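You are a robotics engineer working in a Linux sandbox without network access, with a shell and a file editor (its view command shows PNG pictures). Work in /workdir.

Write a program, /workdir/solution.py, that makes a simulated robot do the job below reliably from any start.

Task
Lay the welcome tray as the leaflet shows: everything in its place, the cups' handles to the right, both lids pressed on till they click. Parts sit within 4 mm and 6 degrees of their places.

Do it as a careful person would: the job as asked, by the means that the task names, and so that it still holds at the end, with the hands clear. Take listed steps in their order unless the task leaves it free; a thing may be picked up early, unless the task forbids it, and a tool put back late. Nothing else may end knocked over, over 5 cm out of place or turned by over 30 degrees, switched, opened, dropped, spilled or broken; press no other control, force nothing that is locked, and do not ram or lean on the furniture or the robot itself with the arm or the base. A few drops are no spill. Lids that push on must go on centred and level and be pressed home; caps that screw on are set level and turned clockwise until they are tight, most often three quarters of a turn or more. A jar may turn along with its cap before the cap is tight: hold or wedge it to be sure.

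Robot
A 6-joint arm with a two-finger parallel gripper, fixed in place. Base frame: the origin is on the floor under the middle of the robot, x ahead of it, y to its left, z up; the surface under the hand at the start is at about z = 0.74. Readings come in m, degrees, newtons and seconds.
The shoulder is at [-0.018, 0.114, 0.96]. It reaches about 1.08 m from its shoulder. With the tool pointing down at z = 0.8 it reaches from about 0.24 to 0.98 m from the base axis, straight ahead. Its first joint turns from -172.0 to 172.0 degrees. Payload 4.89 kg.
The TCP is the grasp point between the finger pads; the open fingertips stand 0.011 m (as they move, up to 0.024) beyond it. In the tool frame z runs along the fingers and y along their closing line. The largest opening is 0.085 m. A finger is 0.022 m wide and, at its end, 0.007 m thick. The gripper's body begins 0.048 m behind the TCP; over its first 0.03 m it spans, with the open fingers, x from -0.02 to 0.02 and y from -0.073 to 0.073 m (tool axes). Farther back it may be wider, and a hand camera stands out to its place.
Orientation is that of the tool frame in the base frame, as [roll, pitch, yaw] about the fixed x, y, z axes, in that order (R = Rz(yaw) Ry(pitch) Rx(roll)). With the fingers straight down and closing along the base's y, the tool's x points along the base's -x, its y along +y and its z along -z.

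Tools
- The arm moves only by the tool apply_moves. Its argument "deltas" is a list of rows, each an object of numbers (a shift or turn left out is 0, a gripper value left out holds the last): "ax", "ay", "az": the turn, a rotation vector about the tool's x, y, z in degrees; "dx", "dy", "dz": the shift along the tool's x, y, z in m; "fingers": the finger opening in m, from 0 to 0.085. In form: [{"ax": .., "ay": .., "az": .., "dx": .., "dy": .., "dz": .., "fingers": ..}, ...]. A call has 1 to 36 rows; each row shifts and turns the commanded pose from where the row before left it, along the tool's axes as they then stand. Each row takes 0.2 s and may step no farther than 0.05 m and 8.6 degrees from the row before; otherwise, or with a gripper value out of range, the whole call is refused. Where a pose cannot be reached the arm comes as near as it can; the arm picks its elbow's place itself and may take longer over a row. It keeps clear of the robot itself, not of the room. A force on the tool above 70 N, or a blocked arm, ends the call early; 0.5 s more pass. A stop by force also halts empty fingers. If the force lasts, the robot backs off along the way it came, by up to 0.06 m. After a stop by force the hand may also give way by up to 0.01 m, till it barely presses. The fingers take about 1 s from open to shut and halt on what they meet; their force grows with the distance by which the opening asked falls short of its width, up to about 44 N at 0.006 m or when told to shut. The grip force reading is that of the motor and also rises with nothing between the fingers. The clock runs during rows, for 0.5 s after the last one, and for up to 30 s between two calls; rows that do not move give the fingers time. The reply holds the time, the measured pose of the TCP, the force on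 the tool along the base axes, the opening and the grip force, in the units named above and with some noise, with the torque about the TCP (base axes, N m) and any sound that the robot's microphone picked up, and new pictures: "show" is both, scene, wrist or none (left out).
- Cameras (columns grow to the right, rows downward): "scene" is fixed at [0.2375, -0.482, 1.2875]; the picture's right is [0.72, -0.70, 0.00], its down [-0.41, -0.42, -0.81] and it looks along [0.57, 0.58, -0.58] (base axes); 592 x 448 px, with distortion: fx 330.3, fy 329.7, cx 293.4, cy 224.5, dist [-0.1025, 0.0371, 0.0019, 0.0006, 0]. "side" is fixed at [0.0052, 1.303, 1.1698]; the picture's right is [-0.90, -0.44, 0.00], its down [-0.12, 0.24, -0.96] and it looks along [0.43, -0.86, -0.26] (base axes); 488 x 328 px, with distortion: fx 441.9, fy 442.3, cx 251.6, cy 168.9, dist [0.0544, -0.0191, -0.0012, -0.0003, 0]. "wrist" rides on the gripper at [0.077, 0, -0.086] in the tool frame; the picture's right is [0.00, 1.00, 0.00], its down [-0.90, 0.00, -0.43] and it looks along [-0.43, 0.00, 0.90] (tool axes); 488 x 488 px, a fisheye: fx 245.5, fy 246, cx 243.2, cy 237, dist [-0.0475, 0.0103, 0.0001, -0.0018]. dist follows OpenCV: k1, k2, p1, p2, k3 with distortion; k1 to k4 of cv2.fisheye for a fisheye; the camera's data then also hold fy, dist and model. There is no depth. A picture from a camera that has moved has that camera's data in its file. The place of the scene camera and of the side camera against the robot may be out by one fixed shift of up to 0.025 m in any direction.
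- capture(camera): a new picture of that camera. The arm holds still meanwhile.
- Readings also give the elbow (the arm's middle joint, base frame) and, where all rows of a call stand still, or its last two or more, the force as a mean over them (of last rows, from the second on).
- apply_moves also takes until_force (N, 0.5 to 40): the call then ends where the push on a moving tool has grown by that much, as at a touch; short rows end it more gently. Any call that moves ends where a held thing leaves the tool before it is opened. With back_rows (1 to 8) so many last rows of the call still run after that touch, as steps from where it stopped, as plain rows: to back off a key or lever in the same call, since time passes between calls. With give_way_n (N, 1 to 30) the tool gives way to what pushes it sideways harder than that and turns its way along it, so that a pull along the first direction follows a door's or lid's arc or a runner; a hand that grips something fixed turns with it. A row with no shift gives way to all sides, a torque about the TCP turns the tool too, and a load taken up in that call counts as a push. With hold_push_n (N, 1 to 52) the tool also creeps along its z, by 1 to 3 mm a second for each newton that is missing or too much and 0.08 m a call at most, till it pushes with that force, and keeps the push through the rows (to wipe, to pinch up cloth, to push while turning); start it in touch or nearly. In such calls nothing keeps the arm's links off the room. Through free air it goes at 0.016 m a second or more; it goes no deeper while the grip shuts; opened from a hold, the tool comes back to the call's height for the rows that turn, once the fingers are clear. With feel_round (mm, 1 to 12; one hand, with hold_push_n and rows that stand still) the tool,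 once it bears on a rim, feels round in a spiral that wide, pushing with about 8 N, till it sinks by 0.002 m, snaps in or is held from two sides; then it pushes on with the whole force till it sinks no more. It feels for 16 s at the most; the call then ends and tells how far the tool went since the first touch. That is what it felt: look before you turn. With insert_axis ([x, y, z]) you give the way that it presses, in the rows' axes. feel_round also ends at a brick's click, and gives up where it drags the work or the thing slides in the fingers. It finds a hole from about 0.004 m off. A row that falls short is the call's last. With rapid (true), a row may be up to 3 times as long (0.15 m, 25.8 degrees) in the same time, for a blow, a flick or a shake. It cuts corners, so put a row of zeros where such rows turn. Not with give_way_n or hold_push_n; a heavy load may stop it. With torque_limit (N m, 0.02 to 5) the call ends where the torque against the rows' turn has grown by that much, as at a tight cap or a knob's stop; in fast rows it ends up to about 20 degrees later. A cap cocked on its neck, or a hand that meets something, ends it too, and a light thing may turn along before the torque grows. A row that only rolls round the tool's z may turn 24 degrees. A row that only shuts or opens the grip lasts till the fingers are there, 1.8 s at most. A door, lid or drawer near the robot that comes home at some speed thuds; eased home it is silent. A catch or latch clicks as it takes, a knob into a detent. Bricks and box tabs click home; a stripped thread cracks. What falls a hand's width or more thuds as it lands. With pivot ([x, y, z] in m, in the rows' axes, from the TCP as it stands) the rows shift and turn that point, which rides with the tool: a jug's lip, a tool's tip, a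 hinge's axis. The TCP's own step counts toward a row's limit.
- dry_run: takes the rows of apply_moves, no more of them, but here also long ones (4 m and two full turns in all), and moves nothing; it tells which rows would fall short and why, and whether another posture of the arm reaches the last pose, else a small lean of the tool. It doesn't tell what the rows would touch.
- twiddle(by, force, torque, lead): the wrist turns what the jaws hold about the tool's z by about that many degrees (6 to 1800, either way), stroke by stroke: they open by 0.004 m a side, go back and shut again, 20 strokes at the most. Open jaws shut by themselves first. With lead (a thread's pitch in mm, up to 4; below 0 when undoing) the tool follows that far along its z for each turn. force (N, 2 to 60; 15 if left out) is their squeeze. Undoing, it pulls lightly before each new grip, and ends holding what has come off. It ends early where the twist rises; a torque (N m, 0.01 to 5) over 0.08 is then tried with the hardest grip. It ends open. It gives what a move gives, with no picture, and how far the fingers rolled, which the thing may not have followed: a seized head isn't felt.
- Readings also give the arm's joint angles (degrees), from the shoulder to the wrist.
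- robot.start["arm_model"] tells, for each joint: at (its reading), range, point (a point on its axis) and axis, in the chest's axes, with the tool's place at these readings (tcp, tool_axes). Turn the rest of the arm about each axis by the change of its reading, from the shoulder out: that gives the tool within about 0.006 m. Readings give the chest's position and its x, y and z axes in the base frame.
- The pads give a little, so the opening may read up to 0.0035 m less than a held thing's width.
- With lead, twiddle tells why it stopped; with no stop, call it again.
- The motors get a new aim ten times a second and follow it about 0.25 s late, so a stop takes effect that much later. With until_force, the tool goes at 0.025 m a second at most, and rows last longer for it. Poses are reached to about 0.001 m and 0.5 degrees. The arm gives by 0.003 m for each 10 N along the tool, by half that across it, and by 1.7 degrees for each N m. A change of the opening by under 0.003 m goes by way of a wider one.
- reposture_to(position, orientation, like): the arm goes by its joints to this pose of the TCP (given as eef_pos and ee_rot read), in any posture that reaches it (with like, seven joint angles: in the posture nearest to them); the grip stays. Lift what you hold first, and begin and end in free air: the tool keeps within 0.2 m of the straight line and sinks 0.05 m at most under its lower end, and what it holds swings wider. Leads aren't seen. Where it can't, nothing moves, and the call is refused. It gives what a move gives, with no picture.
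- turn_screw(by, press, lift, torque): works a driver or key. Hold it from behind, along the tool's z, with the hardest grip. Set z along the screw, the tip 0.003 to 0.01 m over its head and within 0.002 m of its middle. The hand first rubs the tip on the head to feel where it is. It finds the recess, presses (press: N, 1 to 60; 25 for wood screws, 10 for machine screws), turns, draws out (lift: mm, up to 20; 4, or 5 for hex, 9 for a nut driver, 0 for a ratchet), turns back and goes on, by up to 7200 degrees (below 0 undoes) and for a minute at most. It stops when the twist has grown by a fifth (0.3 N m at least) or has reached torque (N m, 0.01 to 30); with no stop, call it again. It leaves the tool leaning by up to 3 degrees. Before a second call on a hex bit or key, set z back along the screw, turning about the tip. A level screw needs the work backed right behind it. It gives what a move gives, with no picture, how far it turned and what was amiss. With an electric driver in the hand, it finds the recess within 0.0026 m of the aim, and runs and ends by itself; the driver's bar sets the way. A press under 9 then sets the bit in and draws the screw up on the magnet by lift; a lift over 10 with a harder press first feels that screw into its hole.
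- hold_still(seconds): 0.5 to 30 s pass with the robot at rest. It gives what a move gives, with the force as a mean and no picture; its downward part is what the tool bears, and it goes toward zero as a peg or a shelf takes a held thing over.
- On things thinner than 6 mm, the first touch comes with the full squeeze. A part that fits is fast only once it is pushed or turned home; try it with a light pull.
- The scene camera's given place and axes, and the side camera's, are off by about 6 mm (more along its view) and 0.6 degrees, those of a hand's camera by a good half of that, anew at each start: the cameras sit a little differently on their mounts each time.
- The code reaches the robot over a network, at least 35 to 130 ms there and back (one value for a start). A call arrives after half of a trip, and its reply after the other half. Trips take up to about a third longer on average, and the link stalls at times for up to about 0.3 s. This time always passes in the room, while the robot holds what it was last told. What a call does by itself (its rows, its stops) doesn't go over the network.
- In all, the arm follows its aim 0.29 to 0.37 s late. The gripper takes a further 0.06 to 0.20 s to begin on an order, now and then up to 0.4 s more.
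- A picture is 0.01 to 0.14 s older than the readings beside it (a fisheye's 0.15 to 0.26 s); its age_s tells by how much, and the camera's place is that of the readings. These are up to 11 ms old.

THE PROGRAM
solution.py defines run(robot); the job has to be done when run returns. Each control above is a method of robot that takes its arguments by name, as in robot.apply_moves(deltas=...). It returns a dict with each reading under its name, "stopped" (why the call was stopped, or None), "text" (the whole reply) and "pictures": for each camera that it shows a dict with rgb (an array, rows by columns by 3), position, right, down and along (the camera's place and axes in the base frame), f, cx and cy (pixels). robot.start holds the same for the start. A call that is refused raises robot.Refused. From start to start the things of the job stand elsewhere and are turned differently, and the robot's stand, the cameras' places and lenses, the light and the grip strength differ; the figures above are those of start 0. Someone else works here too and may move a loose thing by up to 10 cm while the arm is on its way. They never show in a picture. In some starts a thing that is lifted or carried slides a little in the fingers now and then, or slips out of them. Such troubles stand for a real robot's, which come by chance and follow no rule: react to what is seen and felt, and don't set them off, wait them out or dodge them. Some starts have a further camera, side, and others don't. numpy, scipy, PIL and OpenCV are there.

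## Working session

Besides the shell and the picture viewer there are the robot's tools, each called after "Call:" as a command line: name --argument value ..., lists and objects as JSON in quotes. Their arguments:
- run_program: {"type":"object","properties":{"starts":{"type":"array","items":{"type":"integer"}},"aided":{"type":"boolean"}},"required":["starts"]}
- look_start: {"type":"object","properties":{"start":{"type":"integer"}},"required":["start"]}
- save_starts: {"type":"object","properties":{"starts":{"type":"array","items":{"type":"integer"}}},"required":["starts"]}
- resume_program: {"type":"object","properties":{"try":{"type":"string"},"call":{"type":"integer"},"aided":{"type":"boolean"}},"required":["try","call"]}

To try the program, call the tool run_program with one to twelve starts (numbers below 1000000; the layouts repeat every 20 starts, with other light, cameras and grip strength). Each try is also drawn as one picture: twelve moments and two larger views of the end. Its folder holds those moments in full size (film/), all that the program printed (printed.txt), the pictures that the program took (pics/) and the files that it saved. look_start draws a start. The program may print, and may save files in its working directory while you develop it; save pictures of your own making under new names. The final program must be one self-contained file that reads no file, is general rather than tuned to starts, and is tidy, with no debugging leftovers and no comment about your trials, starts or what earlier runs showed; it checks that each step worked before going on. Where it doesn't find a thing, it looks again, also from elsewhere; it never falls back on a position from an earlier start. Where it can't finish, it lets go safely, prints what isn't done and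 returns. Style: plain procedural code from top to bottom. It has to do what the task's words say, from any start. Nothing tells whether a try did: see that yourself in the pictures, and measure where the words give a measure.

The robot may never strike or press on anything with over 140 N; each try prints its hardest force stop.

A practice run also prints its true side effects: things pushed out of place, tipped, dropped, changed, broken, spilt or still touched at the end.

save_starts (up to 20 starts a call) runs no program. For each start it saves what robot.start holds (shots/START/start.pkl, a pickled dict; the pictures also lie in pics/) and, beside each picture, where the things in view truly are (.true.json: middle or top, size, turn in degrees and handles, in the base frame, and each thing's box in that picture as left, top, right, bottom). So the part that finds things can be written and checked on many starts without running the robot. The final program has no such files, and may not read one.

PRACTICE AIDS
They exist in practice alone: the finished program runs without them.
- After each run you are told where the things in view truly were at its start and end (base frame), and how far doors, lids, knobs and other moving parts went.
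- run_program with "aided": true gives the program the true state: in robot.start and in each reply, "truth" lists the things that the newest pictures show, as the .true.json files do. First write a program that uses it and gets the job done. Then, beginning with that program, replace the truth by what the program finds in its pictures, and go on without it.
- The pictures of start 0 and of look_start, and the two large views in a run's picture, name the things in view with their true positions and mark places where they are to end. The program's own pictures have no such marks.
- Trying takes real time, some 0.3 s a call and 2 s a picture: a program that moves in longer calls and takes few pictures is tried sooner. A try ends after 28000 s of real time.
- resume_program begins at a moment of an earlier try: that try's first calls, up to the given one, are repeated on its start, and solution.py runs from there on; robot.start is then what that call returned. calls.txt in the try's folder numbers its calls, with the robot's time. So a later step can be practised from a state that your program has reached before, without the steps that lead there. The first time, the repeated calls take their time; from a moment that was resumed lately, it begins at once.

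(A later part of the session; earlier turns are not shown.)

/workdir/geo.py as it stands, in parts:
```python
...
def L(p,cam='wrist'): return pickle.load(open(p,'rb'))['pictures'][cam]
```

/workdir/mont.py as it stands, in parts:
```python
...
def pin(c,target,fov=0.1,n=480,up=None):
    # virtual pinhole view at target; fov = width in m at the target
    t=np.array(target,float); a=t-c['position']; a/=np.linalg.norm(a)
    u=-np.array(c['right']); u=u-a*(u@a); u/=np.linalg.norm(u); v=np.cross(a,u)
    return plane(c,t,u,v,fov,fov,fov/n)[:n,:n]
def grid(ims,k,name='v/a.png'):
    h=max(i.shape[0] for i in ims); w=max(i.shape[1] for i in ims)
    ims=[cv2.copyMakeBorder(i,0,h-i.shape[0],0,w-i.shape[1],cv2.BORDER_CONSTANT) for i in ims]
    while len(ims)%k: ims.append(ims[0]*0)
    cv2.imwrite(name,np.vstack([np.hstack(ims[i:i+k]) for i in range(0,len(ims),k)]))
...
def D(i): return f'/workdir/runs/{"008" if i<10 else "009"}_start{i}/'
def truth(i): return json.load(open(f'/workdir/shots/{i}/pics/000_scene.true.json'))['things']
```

View /workdir/v/a.png

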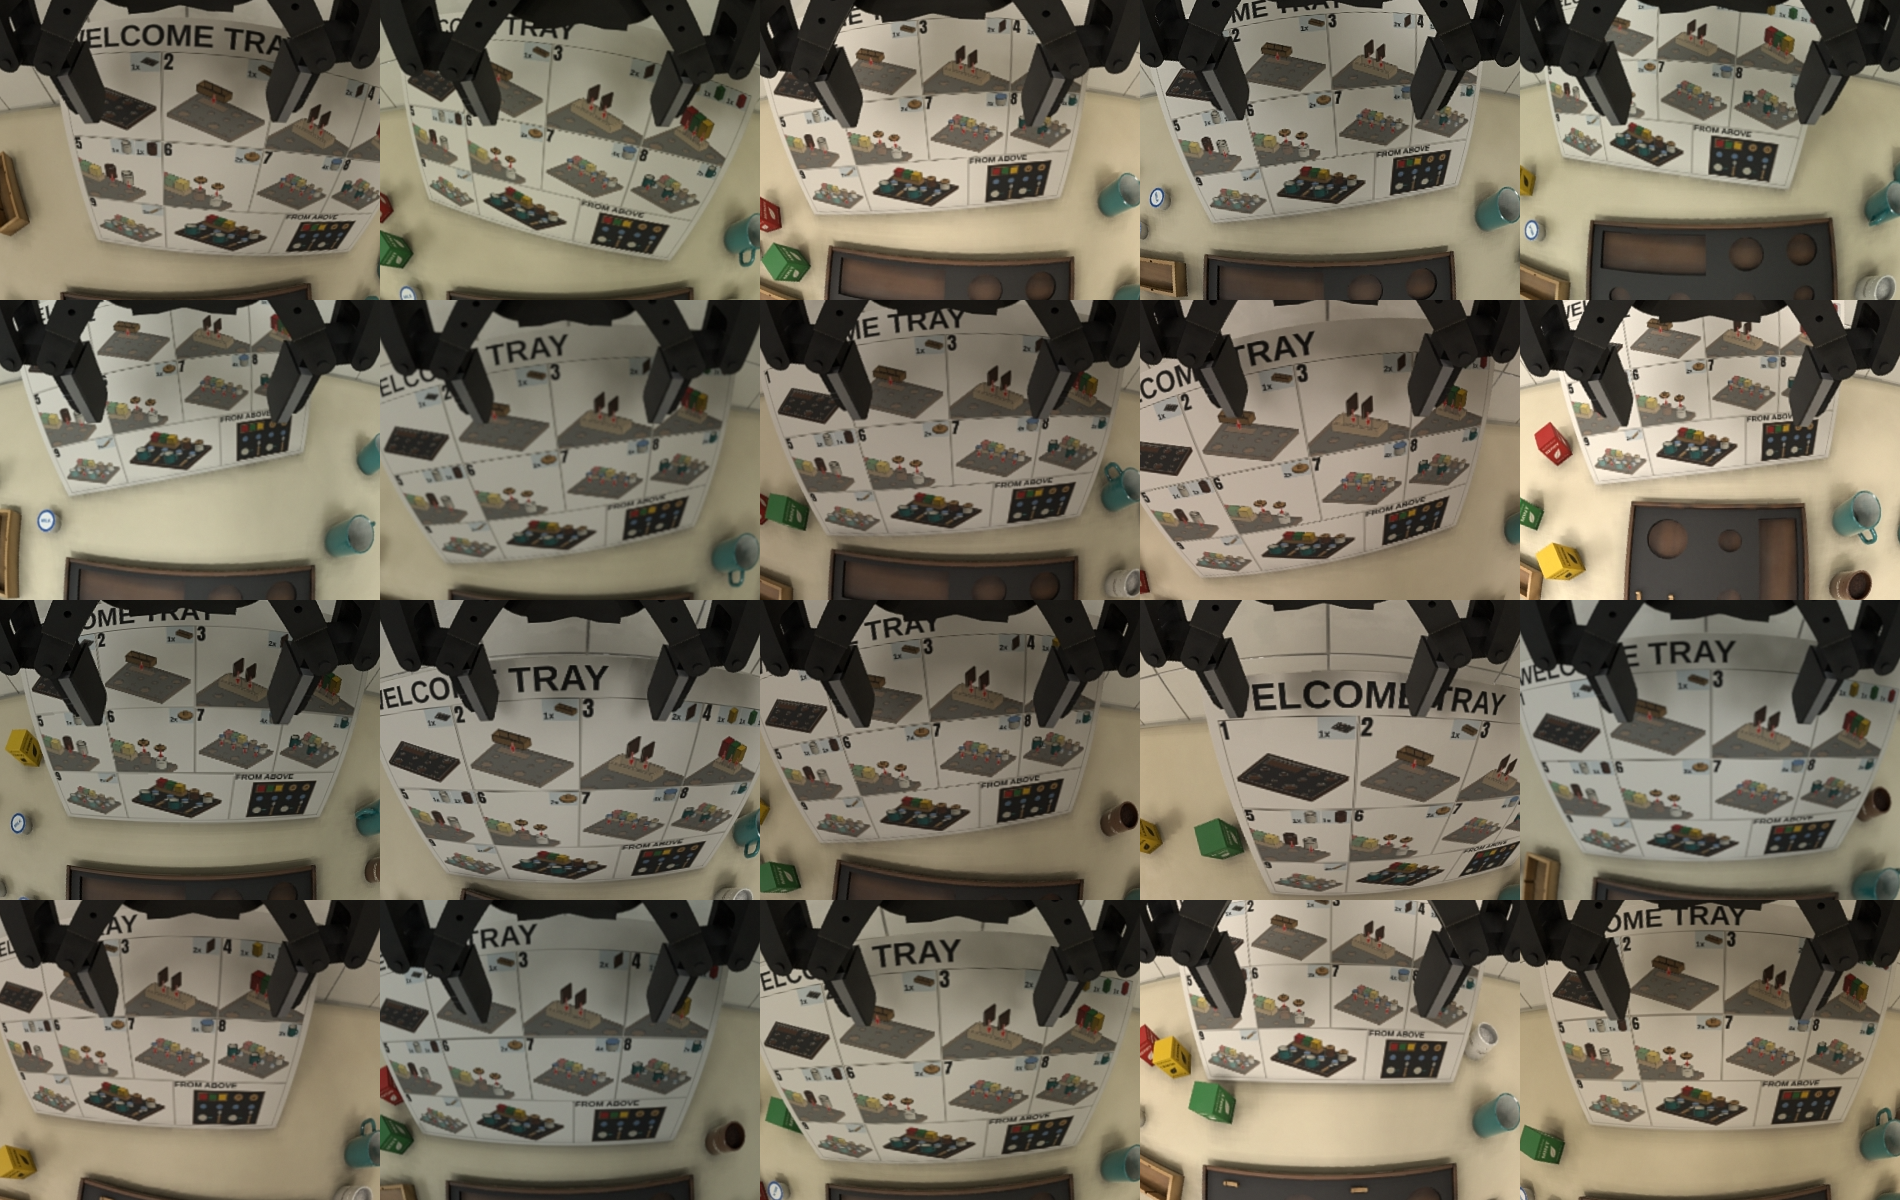

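```bash
cd /workdir
cat > build.sh <<'EOF'
#!/bin/sh
cd /workdir; cat src/*.py > ${1:-solution.py}; python3 -m py_compile ${1:-solution.py}
EOF
chmod +x build.sh
cat > src/a_head.py <<'EOF'
"""Lay the welcome tray as the leaflet shows.

Lengths are in m and angles in degrees. A pose is a 4 x 4 matrix in the base frame.
Every thing has its origin in the middle of its foot, with z up through it.
"""
import cv2
import numpy as np
from scipy.spatial.transform import Rotation

TABLE = 0.74
X, Y, Z = np.eye(3)
DOWN = np.diag([-1.0, 1.0, -1.0, 1.0])


# ---------------------------------------------------------------- poses

def shift(x=0.0, y=0.0, z=0.0):
    pose = np.eye(4)
    pose[:3, 3] = x, y, z
    return pose


def turn(axis, degrees):
    pose = np.eye(4)
    pose[:3, :3] = cv2.Rodrigues(np.radians(degrees) * np.asarray(axis, float))[0]
    return pose


def inverse(pose):
    back = np.eye(4)
    back[:3, :3] = pose[:3, :3].T
    back[:3, 3] = -pose[:3, 3] @ pose[:3, :3]
    return back


def apply(pose, points):
    return np.asarray(points) @ pose[:3, :3].T + pose[:3, 3]


def from_twist(twist):
    """The pose for three shifts and a rotation vector in radians."""
    return shift(*twist[:3]) @ turn(twist[3:], np.degrees(1.0))


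def to_twist(pose):
    return np.r_[pose[:3, 3], Rotation.from_matrix(pose[:3, :3]).as_rotvec()]


def unit(vectors):
    return vectors / (np.linalg.norm(vectors, axis=-1, keepdims=True) + 1e-12)


def angle_between(a, b):
    return np.degrees(np.arctan2(np.linalg.norm(np.cross(a, b)), np.dot(a, b)))


def heading(vector):
    return np.degrees(np.arctan2(vector[1], vector[0]))


def wrap(degrees):
    return (degrees + 180.0) % 360.0 - 180.0


EOF
cat > src/b_models.py <<'EOF'
# ---------------------------------------------------------------- shapes of the things
#
# solids: boxes and drums, for hiding and for clearance.
# edges:  rows of point, direction, weight, "shows in hue only", side from which it shows.
# tubes:  (foot, top, foot radius, top radius) of round walls, whose outline depends on the view.
# skin:   points on the surface, by colour.

def box(x, y, foot, top, half_x, half_y):
    return False, shift(x, y, (foot + top) / 2), np.array([half_x, half_y, (top - foot) / 2])


def drum(foot, top, radius):
    return True, shift(z=(foot + top) / 2), np.array([radius, radius, (top - foot) / 2])


def edge(points, directions, weight=1.0, hue=False, side=0.0):
    rows = np.zeros((len(points), 11))
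    rows[:, :3], rows[:, 3:6], rows[:, 6], rows[:, 7], rows[:, 8:] = points, unit(directions), weight, hue, side
    return rows


def line(a, b, step=0.003, **marks):
    a, b = np.array(a, float), np.array(b, float)
    count = max(1, int(np.linalg.norm(b - a) / step))
    return edge(a + (np.arange(count)[:, None] + 1) / (count + 1) * (b - a), b - a, **marks)


def ring(x, y, z, radius, step=0.003, facing=0, stretch=1.0, **marks):
    angles = np.linspace(0, 2 * np.pi, 4 * int(np.pi * radius / step / 2 + 1), endpoint=False)
    out = np.c_[np.cos(angles), np.sin(angles), 0 * angles]
    scale = [1, stretch, 1]
    return edge(radius * out * scale + [x, y, z], np.cross(Z, out) * scale, side=facing * out, **marks)


def frame(x, y, z, half_x, half_y, facing=0, **marks):
    sides = []
    for out in (X, Y, -X, -Y):
        middle = [x, y, z] + out * [half_x, half_y, 0]
        along = np.cross(Z, out) * [half_x, half_y, 0]
        sides.append(line(middle - along, middle + along, side=facing * out, **marks))
    return np.vstack(sides)


def block(x, y, foot, top, half_x, half_y, **marks):
    posts = [line([x + i * half_x, y + j * half_y, foot], [x + i * half_x, y + j * half_y, top], **marks)
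             for i in (-1, 1) for j in (-1, 1)]
    return np.vstack([frame(x, y, top, half_x, half_y, **marks), frame(x, y, foot, half_x, half_y, **marks)] + posts)


def coat(solid, step=0.008):
    """Points all over a solid."""
    is_round, pose, half = solid
    spans = [np.linspace(-1, 1, 2 * int(h / step + 1) + 1)[1::2] * h for h in half]
    points = []
    for axis in (2,) if is_round else (0, 1, 2):
        faces = list(spans)
        faces[axis] = [-half[axis], half[axis]]
        points.append(np.stack(np.meshgrid(*faces), -1).reshape(-1, 3))
    if is_round:
        points = [points[0][np.hypot(points[0][:, 0], points[0][:, 1]) < 0.9 * half[0]]]
        points += [ring(0, 0, z, half[0], step)[:, :3] for z in spans[2]]
    return apply(pose, np.vstack(points))


def dots(*edges):
    return np.vstack(edges)[:, :3]


def shape(solids, edges, skin, mark, period, tubes=()):
    """mark: the colour, height and size of the patch by which the thing is first spotted.
    period: the turn after which it looks the same again, 0 for a round thing."""
    return dict(solids=solids, edges=np.vstack(edges), skin=skin, mark=mark, period=period, tubes=tubes)


FLOOR, MAT = 0.008, 0.017
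CANISTER_WELLS = [(0.050, 0.090), (0.135, 0.090)]
MILK_WELLS = [(-0.135, 0.017), (-0.045, 0.017), (0.045, 0.017), (0.135, 0.017)]
CUP_WELLS = [(-0.135, -0.075), (0.040, -0.075)]
RACK_WELL = (-0.088, 0.090)
SPOON_RESTS = [(x, y) for x in (-0.042, 0.140) for y in (-0.066, -0.114)]


def tray_shape():
    wells = ([(*w, 0.025) for w in CANISTER_WELLS] + [(*w, 0.017) for w in MILK_WELLS]
             + [(*w, 0.0305) for w in CUP_WELLS])
    edges = [frame(0, 0, 0.027, 0.19, 0.135, facing=-1, step=0.008, weight=0.1)]
    for z, facing in ((MAT, 1), (FLOOR, -1)):
        edges += [ring(x, y, z, r, 0.004, facing, hue=True) for x, y, r in wells]
        edges.append(frame(*RACK_WELL, z, 0.08, 0.03, facing, step=0.004, hue=True))
    edges += [frame(x, y, MAT + 0.005, 0.012, 0.003, hue=True, weight=0.2) for x, y in SPOON_RESTS]
    floors = dots(frame(*RACK_WELL, 0.012, 0.07, 0.02, step=0.02),
                  *[ring(x, y, 0.012, r - 0.009, 0.015) for x, y, r in wells])
    mat = dots(frame(*RACK_WELL, MAT, 0.088, 0.037, step=0.02), frame(0, 0, MAT, 0.177, 0.122, step=0.03),
               *[ring(x, y, MAT, r + 0.008, 0.02) for x, y, r in wells])
    rim = [box(0, s * 0.132, 0, 0.027, 0.19, 0.003) for s in (-1, 1)]
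    rim += [box(s * 0.187, 0, 0, 0.027, 0.003, 0.135) for s in (-1, 1)]
    rests = [box(x, y, MAT, MAT + 0.004, 0.012, 0.003) for x, y in SPOON_RESTS]
    tray = shape([box(0, 0, 0, MAT, 0.19, 0.135)] + rim + rests, edges, dict(mat=mat, walnut=floors),
                 ("mat", MAT, 0.07), 360)
    tray["hides"] = rim
    return tray


def leaflet_shape():
    """The board leans back; the origin lies under its dark picture "from above"."""
    board = shift(z=0.042) @ turn(X, 55)
    flat = np.vstack([frame(-0.135, 0.100, 0, 0.21, 0.1485, step=0.01), frame(0, 0, 0, 0.044, 0.031, step=0.005)])
    flat[:, :3], flat[:, 3:6] = apply(board, flat[:, :3]), flat[:, 3:6] @ board[:3, :3].T
    dark = dots(frame(0, 0, 0, 0.04, 0.027, step=0.01), frame(-0.138, 0, 0, 0.035, 0.008, step=0.01))
    paper = dots(frame(-0.135, 0.100, 0, 0.205, 0.144, step=0.03), frame(0, 0, 0, 0.052, 0.038, step=0.02))
    wedge = False, board @ shift(-0.135, 0.100, -0.07), np.array([0.21, 0.1485, 0.07])
    return shape([wedge], [flat], dict(mat=apply(board, dark), white=apply(board, paper)), ("mat", 0.042, 0.025), 360)


def rack_shape():
    body = box(0, 0, 0, 0.036, 0.079, 0.029)
    edges = [block(0, 0, 0, 0.036, 0.079, 0.029), frame(0, 0, 0.036, 0.073, 0.023)]
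    return shape([body], edges, dict(wood=coat(body, 0.014)), ("wood", 0.025, 0.025), 180)


def divider_shape():
    body = box(0, 0, 0, 0.054, 0.002, 0.025)
    edges = [line([x, -0.021, z], [x, 0.021, z]) for x in (-0.002, 0.002) for z in (0, 0.054)]
    edges += [line([x, y, 0.004], [x, y, 0.05]) for x in (-0.002, 0.002) for y in (-0.025, 0.025)]
    return shape([body], edges, dict(brown=coat(body)), ("brown", 0.04, 0.008), 180)


def pack_shape(colour):
    body = box(0, 0, 0, 0.072, 0.021, 0.021)
    return shape([body], [block(0, 0, 0, 0.072, 0.021, 0.021)], {colour: coat(body, 0.012)}, (colour, 0.05, 0.012), 90)


def canister_shape(colour):
    body = drum(0, 0.06, 0.024)
    edges = [ring(0, 0, 0.06, 0.024), ring(0, 0, 0.06, 0.0205), ring(0, 0, 0, 0.0235, weight=0.2)]
    return shape([body], edges, {colour: coat(body, 0.01)}, (colour, 0.045, 0.012), 0, [(0.003, 0.058, 0.024, 0.024)])


def lid_shape():
    solids = [drum(0, 0.008, 0.0205), drum(0.008, 0.014, 0.025), drum(0.014, 0.026, 0.008)]
    edges = [ring(0, 0, 0.014, 0.0245, facing=-1), ring(0, 0, 0.008, 0.0245, facing=1), ring(0, 0, 0.026, 0.0075, 0.002)]
    return shape(solids, edges, dict(wood=coat(solids[1])), ("wood", 0.014, 0.012), 0, [(0.016, 0.025, 0.008, 0.008)])


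def milk_shape():
    solids = [drum(0, 0.027, 0.016), drum(0.027, 0.028, 0.0185)]
    edges = [ring(0, 0, 0.028, 0.018, 0.002), ring(0, 0, 0.028, 0.0142, 0.002), ring(0, 0, 0, 0.015, weight=0.2)]
    skin = dict(blue=dots(ring(0, 0, 0.028, 0.0161)), white=coat(solids[0]))
    return shape(solids, edges, skin, ("blue", 0.028, 0.014), 0, [(0.002, 0.025, 0.0155, 0.0165)])


def cup_shape():
    body, handle = drum(0, 0.072, 0.0295), box(0.0435, 0, 0.018, 0.062, 0.014, 0.0045)
    bow = [(0.031, 0.059), (0.046, 0.059), (0.054, 0.051), (0.054, 0.030), (0.046, 0.022), (0.031, 0.020)]
    edges = [ring(0, 0, 0.072, 0.0295), ring(0, 0, 0.072, 0.0268), ring(0, 0, 0.002, 0.028, weight=0.2)]
    edges += [line([a[0], y, a[1]], [b[0], y, b[1]], 0.002) for a, b in zip(bow, bow[1:]) for y in (-0.0045, 0.0045)]
    wall = dots(*[ring(0, 0, z, 0.0295, 0.012) for z in (0.012, 0.036, 0.06)], ring(0, 0, 0.072, 0.028, 0.012),
                *[line([a[0], 0, a[1]], [b[0], 0, b[1]], 0.002) for a, b in zip(bow, bow[1:])])
    cup = shape([body, handle], edges, dict(teal=wall, white=dots(ring(0, 0, 0.072, 0.018, 0.01))),
                ("teal", 0.03, 0.018), 360, [(0.006, 0.07, 0.0295, 0.0295)])
    cup["hides"] = [body]
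    return cup


def spoon_shape():
    handle, bowl = box(0, -0.0225, 0, 0.009, 0.006, 0.0345), box(0, 0.04, 0.001, 0.007, 0.01, 0.017)
    edges = [frame(0, -0.0225, 0.0085, 0.0057, 0.0342, facing=-1), frame(0, -0.0225, 0.0005, 0.0057, 0.0342, facing=1),
             ring(0, 0.04, 0.007, 0.012, stretch=1.4, weight=0.5)]
    skin = dict(wood=dots(frame(0, -0.0225, 0.009, 0.003, 0.031, step=0.006)),
                steel=dots(ring(0, 0.04, 0.007, 0.007, stretch=1.4)))
    spoon = shape([handle, bowl], edges, skin, ("steel", 0.007, 0.008), 360)
    spoon["mark at"] = 0.04 * Y
    return spoon


def stand_shape(half_x, half_y, height):
    body = box(0, 0, 0, height, half_x, half_y)
    return shape([body], [block(0, 0, 0, height, half_x, half_y)], dict(wood=coat(body, 0.012)), ("wood", height, 0.02), 180)


SHAPES = {"tray": tray_shape(), "leaflet": leaflet_shape(), "rack": rack_shape(), "divider": divider_shape(),
          "red pack": pack_shape("red"), "green pack": pack_shape("green"), "yellow pack": pack_shape("yellow"),
          "coffee canister": canister_shape("brown"), "sugar canister": canister_shape("white"),
          "lid": lid_shape(), "milk": milk_shape(), "cup": cup_shape(), "spoon": spoon_shape(),
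          "divider stand": stand_shape(0.045, 0.032, 0.016), "spoon stand": stand_shape(0.036, 0.034, 0.004)}


def new_thing(kind, pose):
    return dict(kind=kind, shape=SHAPES[kind], pose=pose)


def solids_of(things, key="solids"):
    return [(is_round, thing["pose"] @ pose, half) for thing in things
            for is_round, pose, half in thing["shape"].get(key, thing["shape"]["solids"])]


def distance_to(solids, points):
    """How far each point is from the nearest of the solids; below 0 inside."""
    nearest = np.ones(len(points))
    for is_round, pose, half in solids:
        gaps = np.abs((points - pose[:3, 3]) @ pose[:3, :3])
        gaps = np.c_[np.hypot(gaps[:, 0], gaps[:, 1]), gaps[:, 2]] - half[1:] if is_round else gaps - half
        nearest = np.minimum(nearest, np.linalg.norm(np.maximum(gaps, 0), axis=1) + np.minimum(gaps.max(1), 0))
    return nearest


def hidden(solids, points, eye, margin=-0.0004):
    """Which points lie behind one of the solids, seen from the eye."""
    behind = np.zeros(len(points), bool)
    for is_round, pose, half in solids:
        half = np.maximum(half + margin, 1e-4)
        start = (points - pose[:3, 3]) @ pose[:3, :3]
        ray = (eye - pose[:3, 3]) @ pose[:3, :3] - start + 1e-9
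        a, b = (-half - start) / ray, (half - start) / ray
        enter, leave = np.minimum(a, b).max(1), np.maximum(a, b).min(1)
        if is_round:
            length = (ray[:, :2] ** 2).sum(1)
            closest = -(start[:, :2] * ray[:, :2]).sum(1) / length
            spread = np.sqrt(np.maximum(closest ** 2 - ((start[:, :2] ** 2).sum(1) - half[0] ** 2) / length, 0))
            enter, leave = np.maximum(enter, closest - spread), np.minimum(leave, closest + spread)
        behind |= (leave > np.maximum(enter, 0)) & (enter < 1)
    return behind


# ---------------------------------------------------------------- shape of the hand

EYE = np.array([0.077, 0.0, -0.086])


def fingertip(opening):
    """How far the fingertips stand beyond the TCP."""
    return np.interp(opening, [0, 0.02, 0.04, 0.06, 0.075, 0.085], [0.0239, 0.0241, 0.0227, 0.0188, 0.0146, 0.0112])


def finger_links(opening):
    """One finger as bars in the tool frame: both ends as (y, z), radius, half width along x."""
    y, z = opening / 2, fingertip(opening)
    knuckle = [np.interp(opening, [0, 0.045, 0.085], values) for values in ([0.056, 0.063, 0.066], [-0.064, -0.08, -0.098])]
    return [((y + 0.0035, z - 0.0035), (y + 0.0035, z - 0.036), 0.0035, 0.011),
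            ((y + 0.008, z - 0.013), (y + 0.008, z - 0.04), 0.004, 0.009),
            ((y + 0.007, z - 0.043), (0.0127, -0.076), 0.007, 0.0195),
            ((y + 0.025, z - 0.049), knuckle, 0.007, 0.0135),
            ((y + 0.009, z - 0.043), (y + 0.025, z - 0.049), 0.007, 0.0135)]


def hand_solids(opening):
    solids = [box(0, 0, -0.1, -0.05, 0.02, 0.024), box(0, 0, -0.1, -0.06, 0.02, 0.036)]
    for side in (-1, 1):
        for a, b, radius, width in finger_links(opening):
            a, b = np.array([0, side * a[0], a[1]]), np.array([0, side * b[0], b[1]])
            pose = shift(*(a + b) / 2) @ turn(X, np.degrees(np.arctan2(a[1] - b[1], b[2] - a[2])))
            solids.append((False, pose, np.array([width, radius, np.linalg.norm(b - a) / 2 + radius])))
    return solids


def hand_balls(opening):
    """The hand as balls in the tool frame: x, y, z, radius. The finger pads come first."""
    balls = []
    for a, b, radius, width in finger_links(opening):
        for y, z in np.linspace(a, b, 6):
            balls += [(x, side * y, z, radius) for side in (-1, 1) for x in np.linspace(radius - width, width - radius, 3)]
    balls += [(x, y, -0.06, 0.012) for x in (-0.009, 0.009) for y in (-0.018, 0, 0.018)]
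    balls += [(0, 0, z, 0.042) for z in (-0.11, -0.14, -0.17, -0.2)] + [(0, 0, -0.242, 0.06)]
    balls += [(-0.04, 0, -0.1, 0.022), (0.055, 0, -0.112, 0.015), (0.082, 0, -0.098, 0.026)]
    return np.array(balls)


EOF
cat > src/c_vision.py <<'EOF'
# ---------------------------------------------------------------- pictures

# Colours against the table's: middle and spread of log(red / green), log(blue / green), log(brightness).
COLOURS = {}


def project(view, points):
    """Pixels of base frame points in the hand's fisheye picture."""
    seen = (points - view["eye"]) @ view["axes"].T
    off = np.hypot(seen[..., 0], seen[..., 1]) + 1e-12
    angle = np.arctan2(off, seen[..., 2])
    k, squared = view["dist"], np.minimum(angle, 1.3) ** 2
    scale = angle * (1 + squared * (k[0] + squared * (k[1] + squared * (k[2] + squared * k[3])))) / off
    return seen[..., :2] * scale[..., None] * view["focal"] + view["centre"]


def pixel_slopes(view, points):
    """Pixels of the points, and their change per m along x, y and z."""
    pixels = project(view, points[:, None] + np.vstack([np.zeros(3), 1e-5 * np.eye(3)]))
    return pixels[:, 0], (pixels[:, 1:] - pixels[:, :1]) / 1e-5


def sample(image, pixels, smooth=cv2.INTER_LINEAR):
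    """Values of an image at a two-dimensional array of pixels."""
    return cv2.remap(image, pixels.astype(np.float32), None, smooth)


def mount_view(view, mount):
    """Place the view's camera, given the error of its mount (a pose in the camera's own axes)."""
    camera = view["given"] @ mount
    view["eye"], view["axes"] = camera[:3, 3], camera[:3, :3].T


def make_view(picture, opening, mount):
    given = shift(*picture["position"])
    given[:3, :3] = Rotation.from_matrix(np.c_[picture["right"], picture["down"], picture["along"]]).as_matrix()
    view = dict(given=given, rgb=picture["rgb"].astype(np.float32), dist=picture["dist"], maps={},
                focal=np.array([picture["f"], picture["fy"]]), centre=np.array([picture["cx"], picture["cy"]]))
    mount_view(view, mount)
    height, width = view["rgb"].shape[:2]
    free = np.zeros((height, width), np.uint8)
    cv2.circle(free, (width // 2, height // 2), int(0.47 * min(height, width)), 1, -1)
    tool = given @ inverse(CAMERA)
    for _, pose, half in hand_solids(opening):
        corners = np.stack(np.meshgrid(*[np.linspace(-h - 0.001, h + 0.001, 3) for h in half]), -1).reshape(-1, 3)
        outline = cv2.convexHull(np.round(project(view, apply(tool @ pose, corners))).astype(np.int32))
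        cv2.fillConvexPoly(free, outline, 0)
    free[int(0.8 * height):] = 0
    view["free"] = cv2.erode(free, np.ones((3, 3))).astype(np.float32)
    return view


CAMERA = shift(*EYE) @ turn(Y, -25.55) @ turn(Z, 90)


def table_colour(views):
    """The commonest bright colour where the table is."""
    spots = np.stack(np.meshgrid(np.arange(0.45, 0.9, 0.01), np.arange(-0.7, 0.7, 0.01), [TABLE]), -1)[:, :, 0]
    colours = []
    for view in views:
        pixels = project(view, spots)
        colours.append(sample(view["rgb"], pixels)[sample(view["free"], pixels) > 0.99])
    colours = np.vstack(colours)
    colours = colours[colours[:, 1] > np.median(colours[:, 1])]
    warmth = np.log(colours[:, 1] / (colours[:, 2] + 1))
    return np.median(colours[warmth > np.percentile(warmth, 30)], axis=0)


def develop(view, table):
    """Add the pictures that the searches work on: colour against the table's, and edges."""
    rgb = view["rgb"] / table.astype(np.float32)
    red, green, blue = cv2.split(cv2.GaussianBlur(rgb, (0, 0), 0.6))
    light = (red + green + blue) / 3
    view["tint"] = np.log(np.dstack([(red + 0.03) / (green + 0.03), (blue + 0.03) / (green + 0.03), light + 0.03]))
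    view["tones"] = np.dstack([light, 1.5 * (red - green), 1.5 * (green - blue)])
    view["hue"] = 2 * (red * 1.08 - blue * 0.8)
    level = cv2.GaussianBlur(light, (0, 0), 2.0) + 0.15
    dx, dy = (cv2.Sobel(view["tones"], cv2.CV_32F, *order, scale=1 / 8) / level[..., None] for order in ((1, 0), (0, 1)))
    tensor = np.dstack([(dx * dx - dy * dy).sum(2), 2 * (dx * dy).sum(2), (dx * dx + dy * dy).sum(2)])
    tensor = cv2.GaussianBlur(tensor, (0, 0), 0.7)
    view["grain"] = tensor[..., :2] / (tensor[..., 2:] + 0.035 ** 2)
    return view


def colour_map(view, colour):
    """How well each pixel fits the colour, from 0 to 1."""
    if colour not in view["maps"]:
        best = 0
        for middle, spread in COLOURS[colour]:
            best = np.maximum(best, 1 / (1 + (((view["tint"] - np.float32(middle)) / np.float32(spread)) ** 2).sum(2) ** 2 / 25))
        view["maps"][colour] = best
    return view["maps"][colour]


# ---------------------------------------------------------------- fitting a shape to its edges

def outline(thing, eye):
    """The thing's edges that face the eye, in the base frame."""
    pose, local_eye = thing["pose"], apply(inverse(thing["pose"]), eye)
    edges = [thing["shape"]["edges"]]
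    for foot, top, foot_radius, top_radius in thing["shape"]["tubes"]:
        inside = (foot_radius + (top_radius - foot_radius) * (local_eye[2] - foot) / (top - foot)) / np.hypot(*local_eye[:2])
        for side in (-1, 1) if abs(inside) < 0.9 else ():
            out = turn(Z, heading(local_eye) + side * np.degrees(np.arccos(inside)))[:3, 0]
            edges.append(line(foot * Z + foot_radius * out, top * Z + top_radius * out))
    edges = np.vstack(edges)
    edges = edges[((local_eye - edges[:, :3]) * edges[:, 8:]).sum(1) >= 0]
    edges[:, :3], edges[:, 3:6] = apply(pose, edges[:, :3]), edges[:, 3:6] @ pose[:3, :3].T
    return edges[~hidden(solids_of([thing], "hides"), edges[:, :3], eye)]


def in_sight(view, points, others):
    return (sample(view["free"], project(view, points)[None])[0] > 0.99) & ~hidden(others, points, view["eye"], 0.0005)


def blockers(thing, things, view):
    """The solids of other things that may stand between the thing and the eye."""
    a, ray = thing["pose"][:3, 3], view["eye"] - thing["pose"][:3, 3]
    width = max(np.linalg.norm(pose[:3, 3]) + np.linalg.norm(half) for _, pose, half in thing["shape"]["solids"])
    near = []
    for solid in solids_of([other for other in things if other is not thing], "hides"):
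        middle = solid[1][:3, 3] - a
        if np.linalg.norm(middle - np.clip(middle @ ray / (ray @ ray), 0, 1) * ray) < width + np.linalg.norm(solid[2]):
            near.append(solid)
    return near


def edges_in_view(thing, view, others):
    """Points, marks, pixels, pixel slopes and picture normals of the edges that show."""
    edges = outline(thing, view["eye"])
    edges = edges[in_sight(view, edges[:, :3], others)] if len(edges) else edges
    pixels, slopes = pixel_slopes(view, edges[:, :3])
    along = unit(np.einsum("ni,nij->nj", edges[:, 3:6], slopes))
    return edges, pixels, slopes, np.c_[along[:, 1], -along[:, 0]]


def edge_misses(thing, view, others, reach):
    """For each edge point: its place, its pixels across the edge per m, the miss in pixels, a weight."""
    edges, pixels, slopes, normals = edges_in_view(thing, view, others)
    if not len(edges):
        return np.zeros((0, 3)), np.zeros((0, 3)), np.zeros(0), np.zeros(0)
    steps = np.arange(-reach - 2, reach + 2.01, 0.25)
    strip = pixels[:, None] + steps[:, None] * normals[:, None]
    along = np.c_[-normals[:, 1], normals[:, 0]][:, None]
    tones, hue = (sum(sample(view[key], strip + k * along, cv2.INTER_CUBIC) for k in (-1, 0, 1)) / 3 for key in ("tones", "hue"))
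    rise = np.where(edges[:, 7:8] > 0, np.abs(hue[:, 4:] - hue[:, :-4]), np.linalg.norm(tones[:, 4:] - tones[:, :-4], axis=2))
    steps = steps[2:-2]
    strength = rise / (tones[..., 0].mean(1, keepdims=True) + 0.15)
    is_peak = np.zeros(rise.shape, bool)
    is_peak[:, 2:-2] = (rise[:, 2:-2] >= rise[:, 1:-3]) & (rise[:, 2:-2] > rise[:, 3:-1])
    merit = is_peak * strength / (strength + 0.08) * np.exp(-0.5 * (steps / reach) ** 2)
    rows, best = np.arange(len(edges)), np.clip(merit.argmax(1), 2, len(steps) - 3)
    before, peak, after = (rise[rows, best + k] for k in (-2, 0, 2))
    miss = steps[best] + np.clip(0.25 * (after - before) / np.maximum(2 * peak - before - after, 1e-6), -0.4, 0.4)
    clear = (merit.max(1) > 0) * strength[rows, best] ** 2 / (strength[rows, best] ** 2 + 0.04 ** 2)
    return edges[:, :3], np.einsum("nij,nj->ni", slopes, normals), miss, clear * edges[:, 6]


def twist_rows(points, slopes, pivot):
    """How the misses change with a twist of the points in the pivot's frame."""
    return np.c_[slopes @ pivot[:3, :3], np.cross(points - pivot[:3, 3], slopes) @ pivot[:3, :3]]


def robust_step(rows, misses, weights, spread, so_far, tolerance):
    """The least squares step that heeds misses within the tolerance and the expected spread."""
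    step = np.zeros(rows.shape[1])
    for _ in range(6):
        heed = weights / (1 + ((misses - rows @ step) / tolerance) ** 2)
        step = np.linalg.solve((rows.T * heed) @ rows + np.diag(spread ** -2.0), (rows.T * heed) @ misses - so_far / spread ** 2)
    return step


def spread_of(x=0.0, y=0.0, z=0.0, about_x=0.0, about_y=0.0, about_z=0.0):
    return np.maximum(np.r_[x, y, z, np.radians([about_x, about_y, about_z])], 1e-7)


def fit(thing, views, things, spread, pivot=None, reaches=(4, 3, 2, 1.5)):
    """Move the thing onto its edges in the views, within the spread about the pivot."""
    pivot = shift(*thing["pose"][:3, 3]) if pivot is None else pivot
    start, twist = thing["pose"], np.zeros(6)
    others = [blockers(thing, things, view) for view in views]
    for reach in reaches:
        found = [edge_misses(thing, view, near, reach) for view, near in zip(views, others)]
        points, slopes, misses, weights = (np.concatenate(column) for column in zip(*found))
        twist += robust_step(twist_rows(points, slopes, pivot), misses, weights, spread, twist, reach / 3)
        thing["pose"] = pivot @ from_twist(twist) @ inverse(pivot) @ start


def fit_on_table(thing, views, things, **options):
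    fit(thing, views, things, spread_of(0.02, 0.02, about_z=10 if thing["shape"]["period"] or lying(thing) else 0), **options)


def lying(thing):
    return abs(thing["pose"][2, 2]) < 0.8


def fit_mount(tray, views, things, mount):
    """Find the error of the camera's mount together with the tray's pose."""
    spread = np.r_[spread_of(0.02, 0.02, about_z=10), spread_of(0.01, 0.01, 0.01, 1, 1, 1)]
    for reach in (7, 5, 3, 2, 1.5, 1.5):
        pivot, found = shift(*tray["pose"][:3, 3]), []
        for view in views:
            points, slopes, misses, weights = edge_misses(tray, view, blockers(tray, things, view), reach)
            rows = np.c_[twist_rows(points, slopes, pivot), -twist_rows(points, slopes, view["given"] @ mount)]
            found.append((rows, misses, weights))
        rows, misses, weights = (np.concatenate(column) for column in zip(*found))
        step = robust_step(rows, misses, weights, spread, np.r_[np.zeros(6), to_twist(mount)], reach / 3)
        tray["pose"] = pivot @ from_twist(step[:6]) @ inverse(pivot) @ tray["pose"]
        mount = mount @ from_twist(step[6:])
        for view in views:
            mount_view(view, mount)
    return mount


EOF
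./build.sh dev.py; cat > t_cal.py <<'EOF'
import dev as s, numpy as np, pickle, cv2, time
from mont import D,truth,L,grid
NAMES=['s0','s1','s2','s3','s4','s5','c0','c1','c2','n0','n1','n2']
def load(i,mount=None):
    V={n:s.make_view(L(D(i)+n+'.pkl'),0.085,np.eye(4) if mount is None else mount) for n in NAMES}
    tab=s.table_colour([V[n] for n in NAMES[:6]])
    for v in V.values(): s.develop(v,tab)
    return V,tab
KIND={'walnut tray':'tray','tea rack':'rack','divider':'divider','red tea pack':'red pack','green tea pack':'green pack','yellow tea pack':'yellow pack','brown coffee canister':'coffee canister','white sugar canister':'sugar canister','teal cup':'cup','wood-handled spoon':'spoon','milk portion':'milk'}
def true_things(i):
    out=[]
    for t in truth(i):
        P=s.shift(*t['centre'][:2],t['foot_top_z'][0])@s.turn(s.Z,t['yaw'])
        if t['name']=='teal cup': P=P@s.shift(-0.014)
        out.append(s.new_thing(KIND[t['name']],P))
    return out
def draw(v,things,scale=2,crop=None):
    im=np.clip(255*(v['rgb'][:,:,::-1]/255)**0.7,0,255).astype(np.uint8); im=cv2.resize(im,None,fx=scale,fy=scale,interpolation=cv2.INTER_CUBIC)
    c,_=cv2.findContours(cv2.resize(v['free'],None,fx=scale,fy=scale).round().astype(np.uint8),cv2.RETR_LIST,cv2.CHAIN_APPROX_NONE); cv2.drawContours(im,c,-1,(0,255,255),1)
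    for t in things:
        e,px,_,_=s.edges_in_view(t,v,s.blockers(t,things,v))
        for p in px: cv2.circle(im,tuple(np.round((p+.5)*scale-.5).astype(int)),1 if scale>2 else 0,(255,0,255),-1)
    return im
if __name__=='__main__':
    M={}
    for i in range(20):
        V,tab=load(i); T=true_things(i); tray=T[0]; p0=tray['pose'].copy(); t0=time.time()
        m=s.fit_mount(tray,[V[n] for n in ('s5','c0','c1','c2')],T,np.eye(4)); M[i]=m
        r=[s.edge_misses(tray,V[n],[],1.5) for n in ('s5','c0','c1','c2')]
        print(i,tab,(s.to_twist(m)[:3]*1000).round(1),np.degrees(s.to_twist(m)[3:]).round(2),'tray',((tray['pose']-p0)[:2,3]*1000).round(1),[float(np.median(np.abs(x[2][x[3]>.3])).round(2)) for x in r],round(time.time()-t0,1))
    pickle.dump(M,open('mounts.pkl','wb'))
    V,tab=load(0,M[0]); T=true_things(0)
    grid([draw(V['n0'],T),draw(V['n2'],T)],2)
EOF
python3 t_cal.py
```

```text
0 [162.76562  150.17285  119.822266] [-2.9  1.2  2.3] [-0.13  0.14  0.13] tray [-0.   0.6] [0.23, 0.23, 0.29, 0.28] 0.4
1 [162.6377  155.17432 121.     ] [  4.    0.5 -11.1] [-0.3  -0.14 -0.21] tray [0.8 1.9] [0.21, 0.29, 0.33, 0.29] 0.4
2 [181.91406 166.10254 134.0625 ] [-5.4  2.2  0.1] [-0.47  0.26 -0.04] tray [ 0.1 -1.1] [0.21, 0.28, 0.3, 0.26] 0.4
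3 [174.14258 164.33984 136.0625 ] [ 0.5 -1.5  2.6] [-0.51 -0.17 -0.11] tray [-1.5  1.2] [0.23, 0.24, 0.3, 0.25] 0.3
4 [182.9336  174.84375 141.32812] [1.  1.  3.2] [-0.47  0.44  0.23] tray [0.8 0. ] [0.19, 0.27, 0.28, 0.28] 0.4
5 [178.25977 171.86328 143.78125] [-1.6  1.6  0.8] [ 0.25 -0.02 -0.31] tray [ 1.3 -0.7] [0.23, 0.24, 0.26, 0.27] 0.4
6 [134.9375 127.4375 101.4082] [-2.  -0.2 -9.7] [-0.1   0.37  0.07] tray [-0.3 -1.4] [0.23, 0.34, 0.32, 0.35] 0.3
7 [140.92383 127.54297 100.96094] [-1.8 -0.3 -2.8] [0.44 0.56 0.1 ] tray [-0.5 -0.9] [0.2, 0.27, 0.28, 0.32] 0.4
8 [171.     152.1875 122.3125] [-0.9 -1.6  2.3] [-0.02  0.04 -0.4 ] tray [ 0.8 -1.7] [0.21, 0.24, 0.28, 0.28] 0.4
9 [216.87158 199.50342 165.57959] [-0.   1.9 -2. ] [-0.4   0.37  0.12] tray [-1.6  1.1] [0.19, 0.27, 0.24, 0.24] 0.4
10 [138.65625 132.4375  107.16797] [-2.5  2.6  1.9] [-0.19  0.41  0.21] tray [-0.  -1.1] [0.28, 0.26, 0.31, 0.27] 0.4
11 [153.53125 144.8125  118.58887] [ 1.3 -2.3 -9.5] [-0.21  0.22  0.01] tray [-1.2 -0.7] [0.21, 0.24, 0.24, 0.26] 0.4
12 [148.2207 135.0625 107.    ] [1.5 4.1 0.2] [ 0.15  0.35 -0.  ] tray [1.9 0.4] [0.21, 0.23, 0.32, 0.22] 0.4
13 [165.8291  148.56445 118.00391] [-2.  -2.1 -1.1] [-0.14  0.22  0.3 ] tray [-0.9  0.9] [0.23, 0.31, 0.27, 0.26] 0.5
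14 [143.28125 138.00977 114.70996] [ 3.4  0.1 -3.6] [-0.12 -0.34 -0.38] tray [0.8 1. ] [0.28, 0.35, 0.33, 0.33] 0.3
15 [152.52734  137.90625  109.884766] [  0.8  -2.8 -10.5] [ 0.32  0.28 -0.  ] tray [-0.8  1.3] [0.26, 0.4, 0.37, 0.28] 0.6
16 [132.      128.      105.15625] [-1.3  0.  -3.3] [-0.11  0.38  0.1 ] tray [-0.7  0.1] [0.26, 0.32, 0.31, 0.32] 0.6
17 [151.99316  140.73633  110.350586] [ 1.9  3.8 -1.6] [ 0.48  0.21 -0.01] tray [ 1.9 -0.3] [0.24, 0.25, 0.3, 0.28] 0.5
18 [192.125  175.5039 144.    ] [-0.  -1.5  7.6] [-0.39  0.09 -0.04] tray [-0.3 -2.5] [0.18, 0.28, 0.23, 0.25] 0.5
19 [163.     145.9834 111.    ] [ 0.1 -1.3  1.1] [-0.54 -0.16 -0.13] tray [-0.5  0.5] [0.23, 0.25, 0.26, 0.28] 0.6
```

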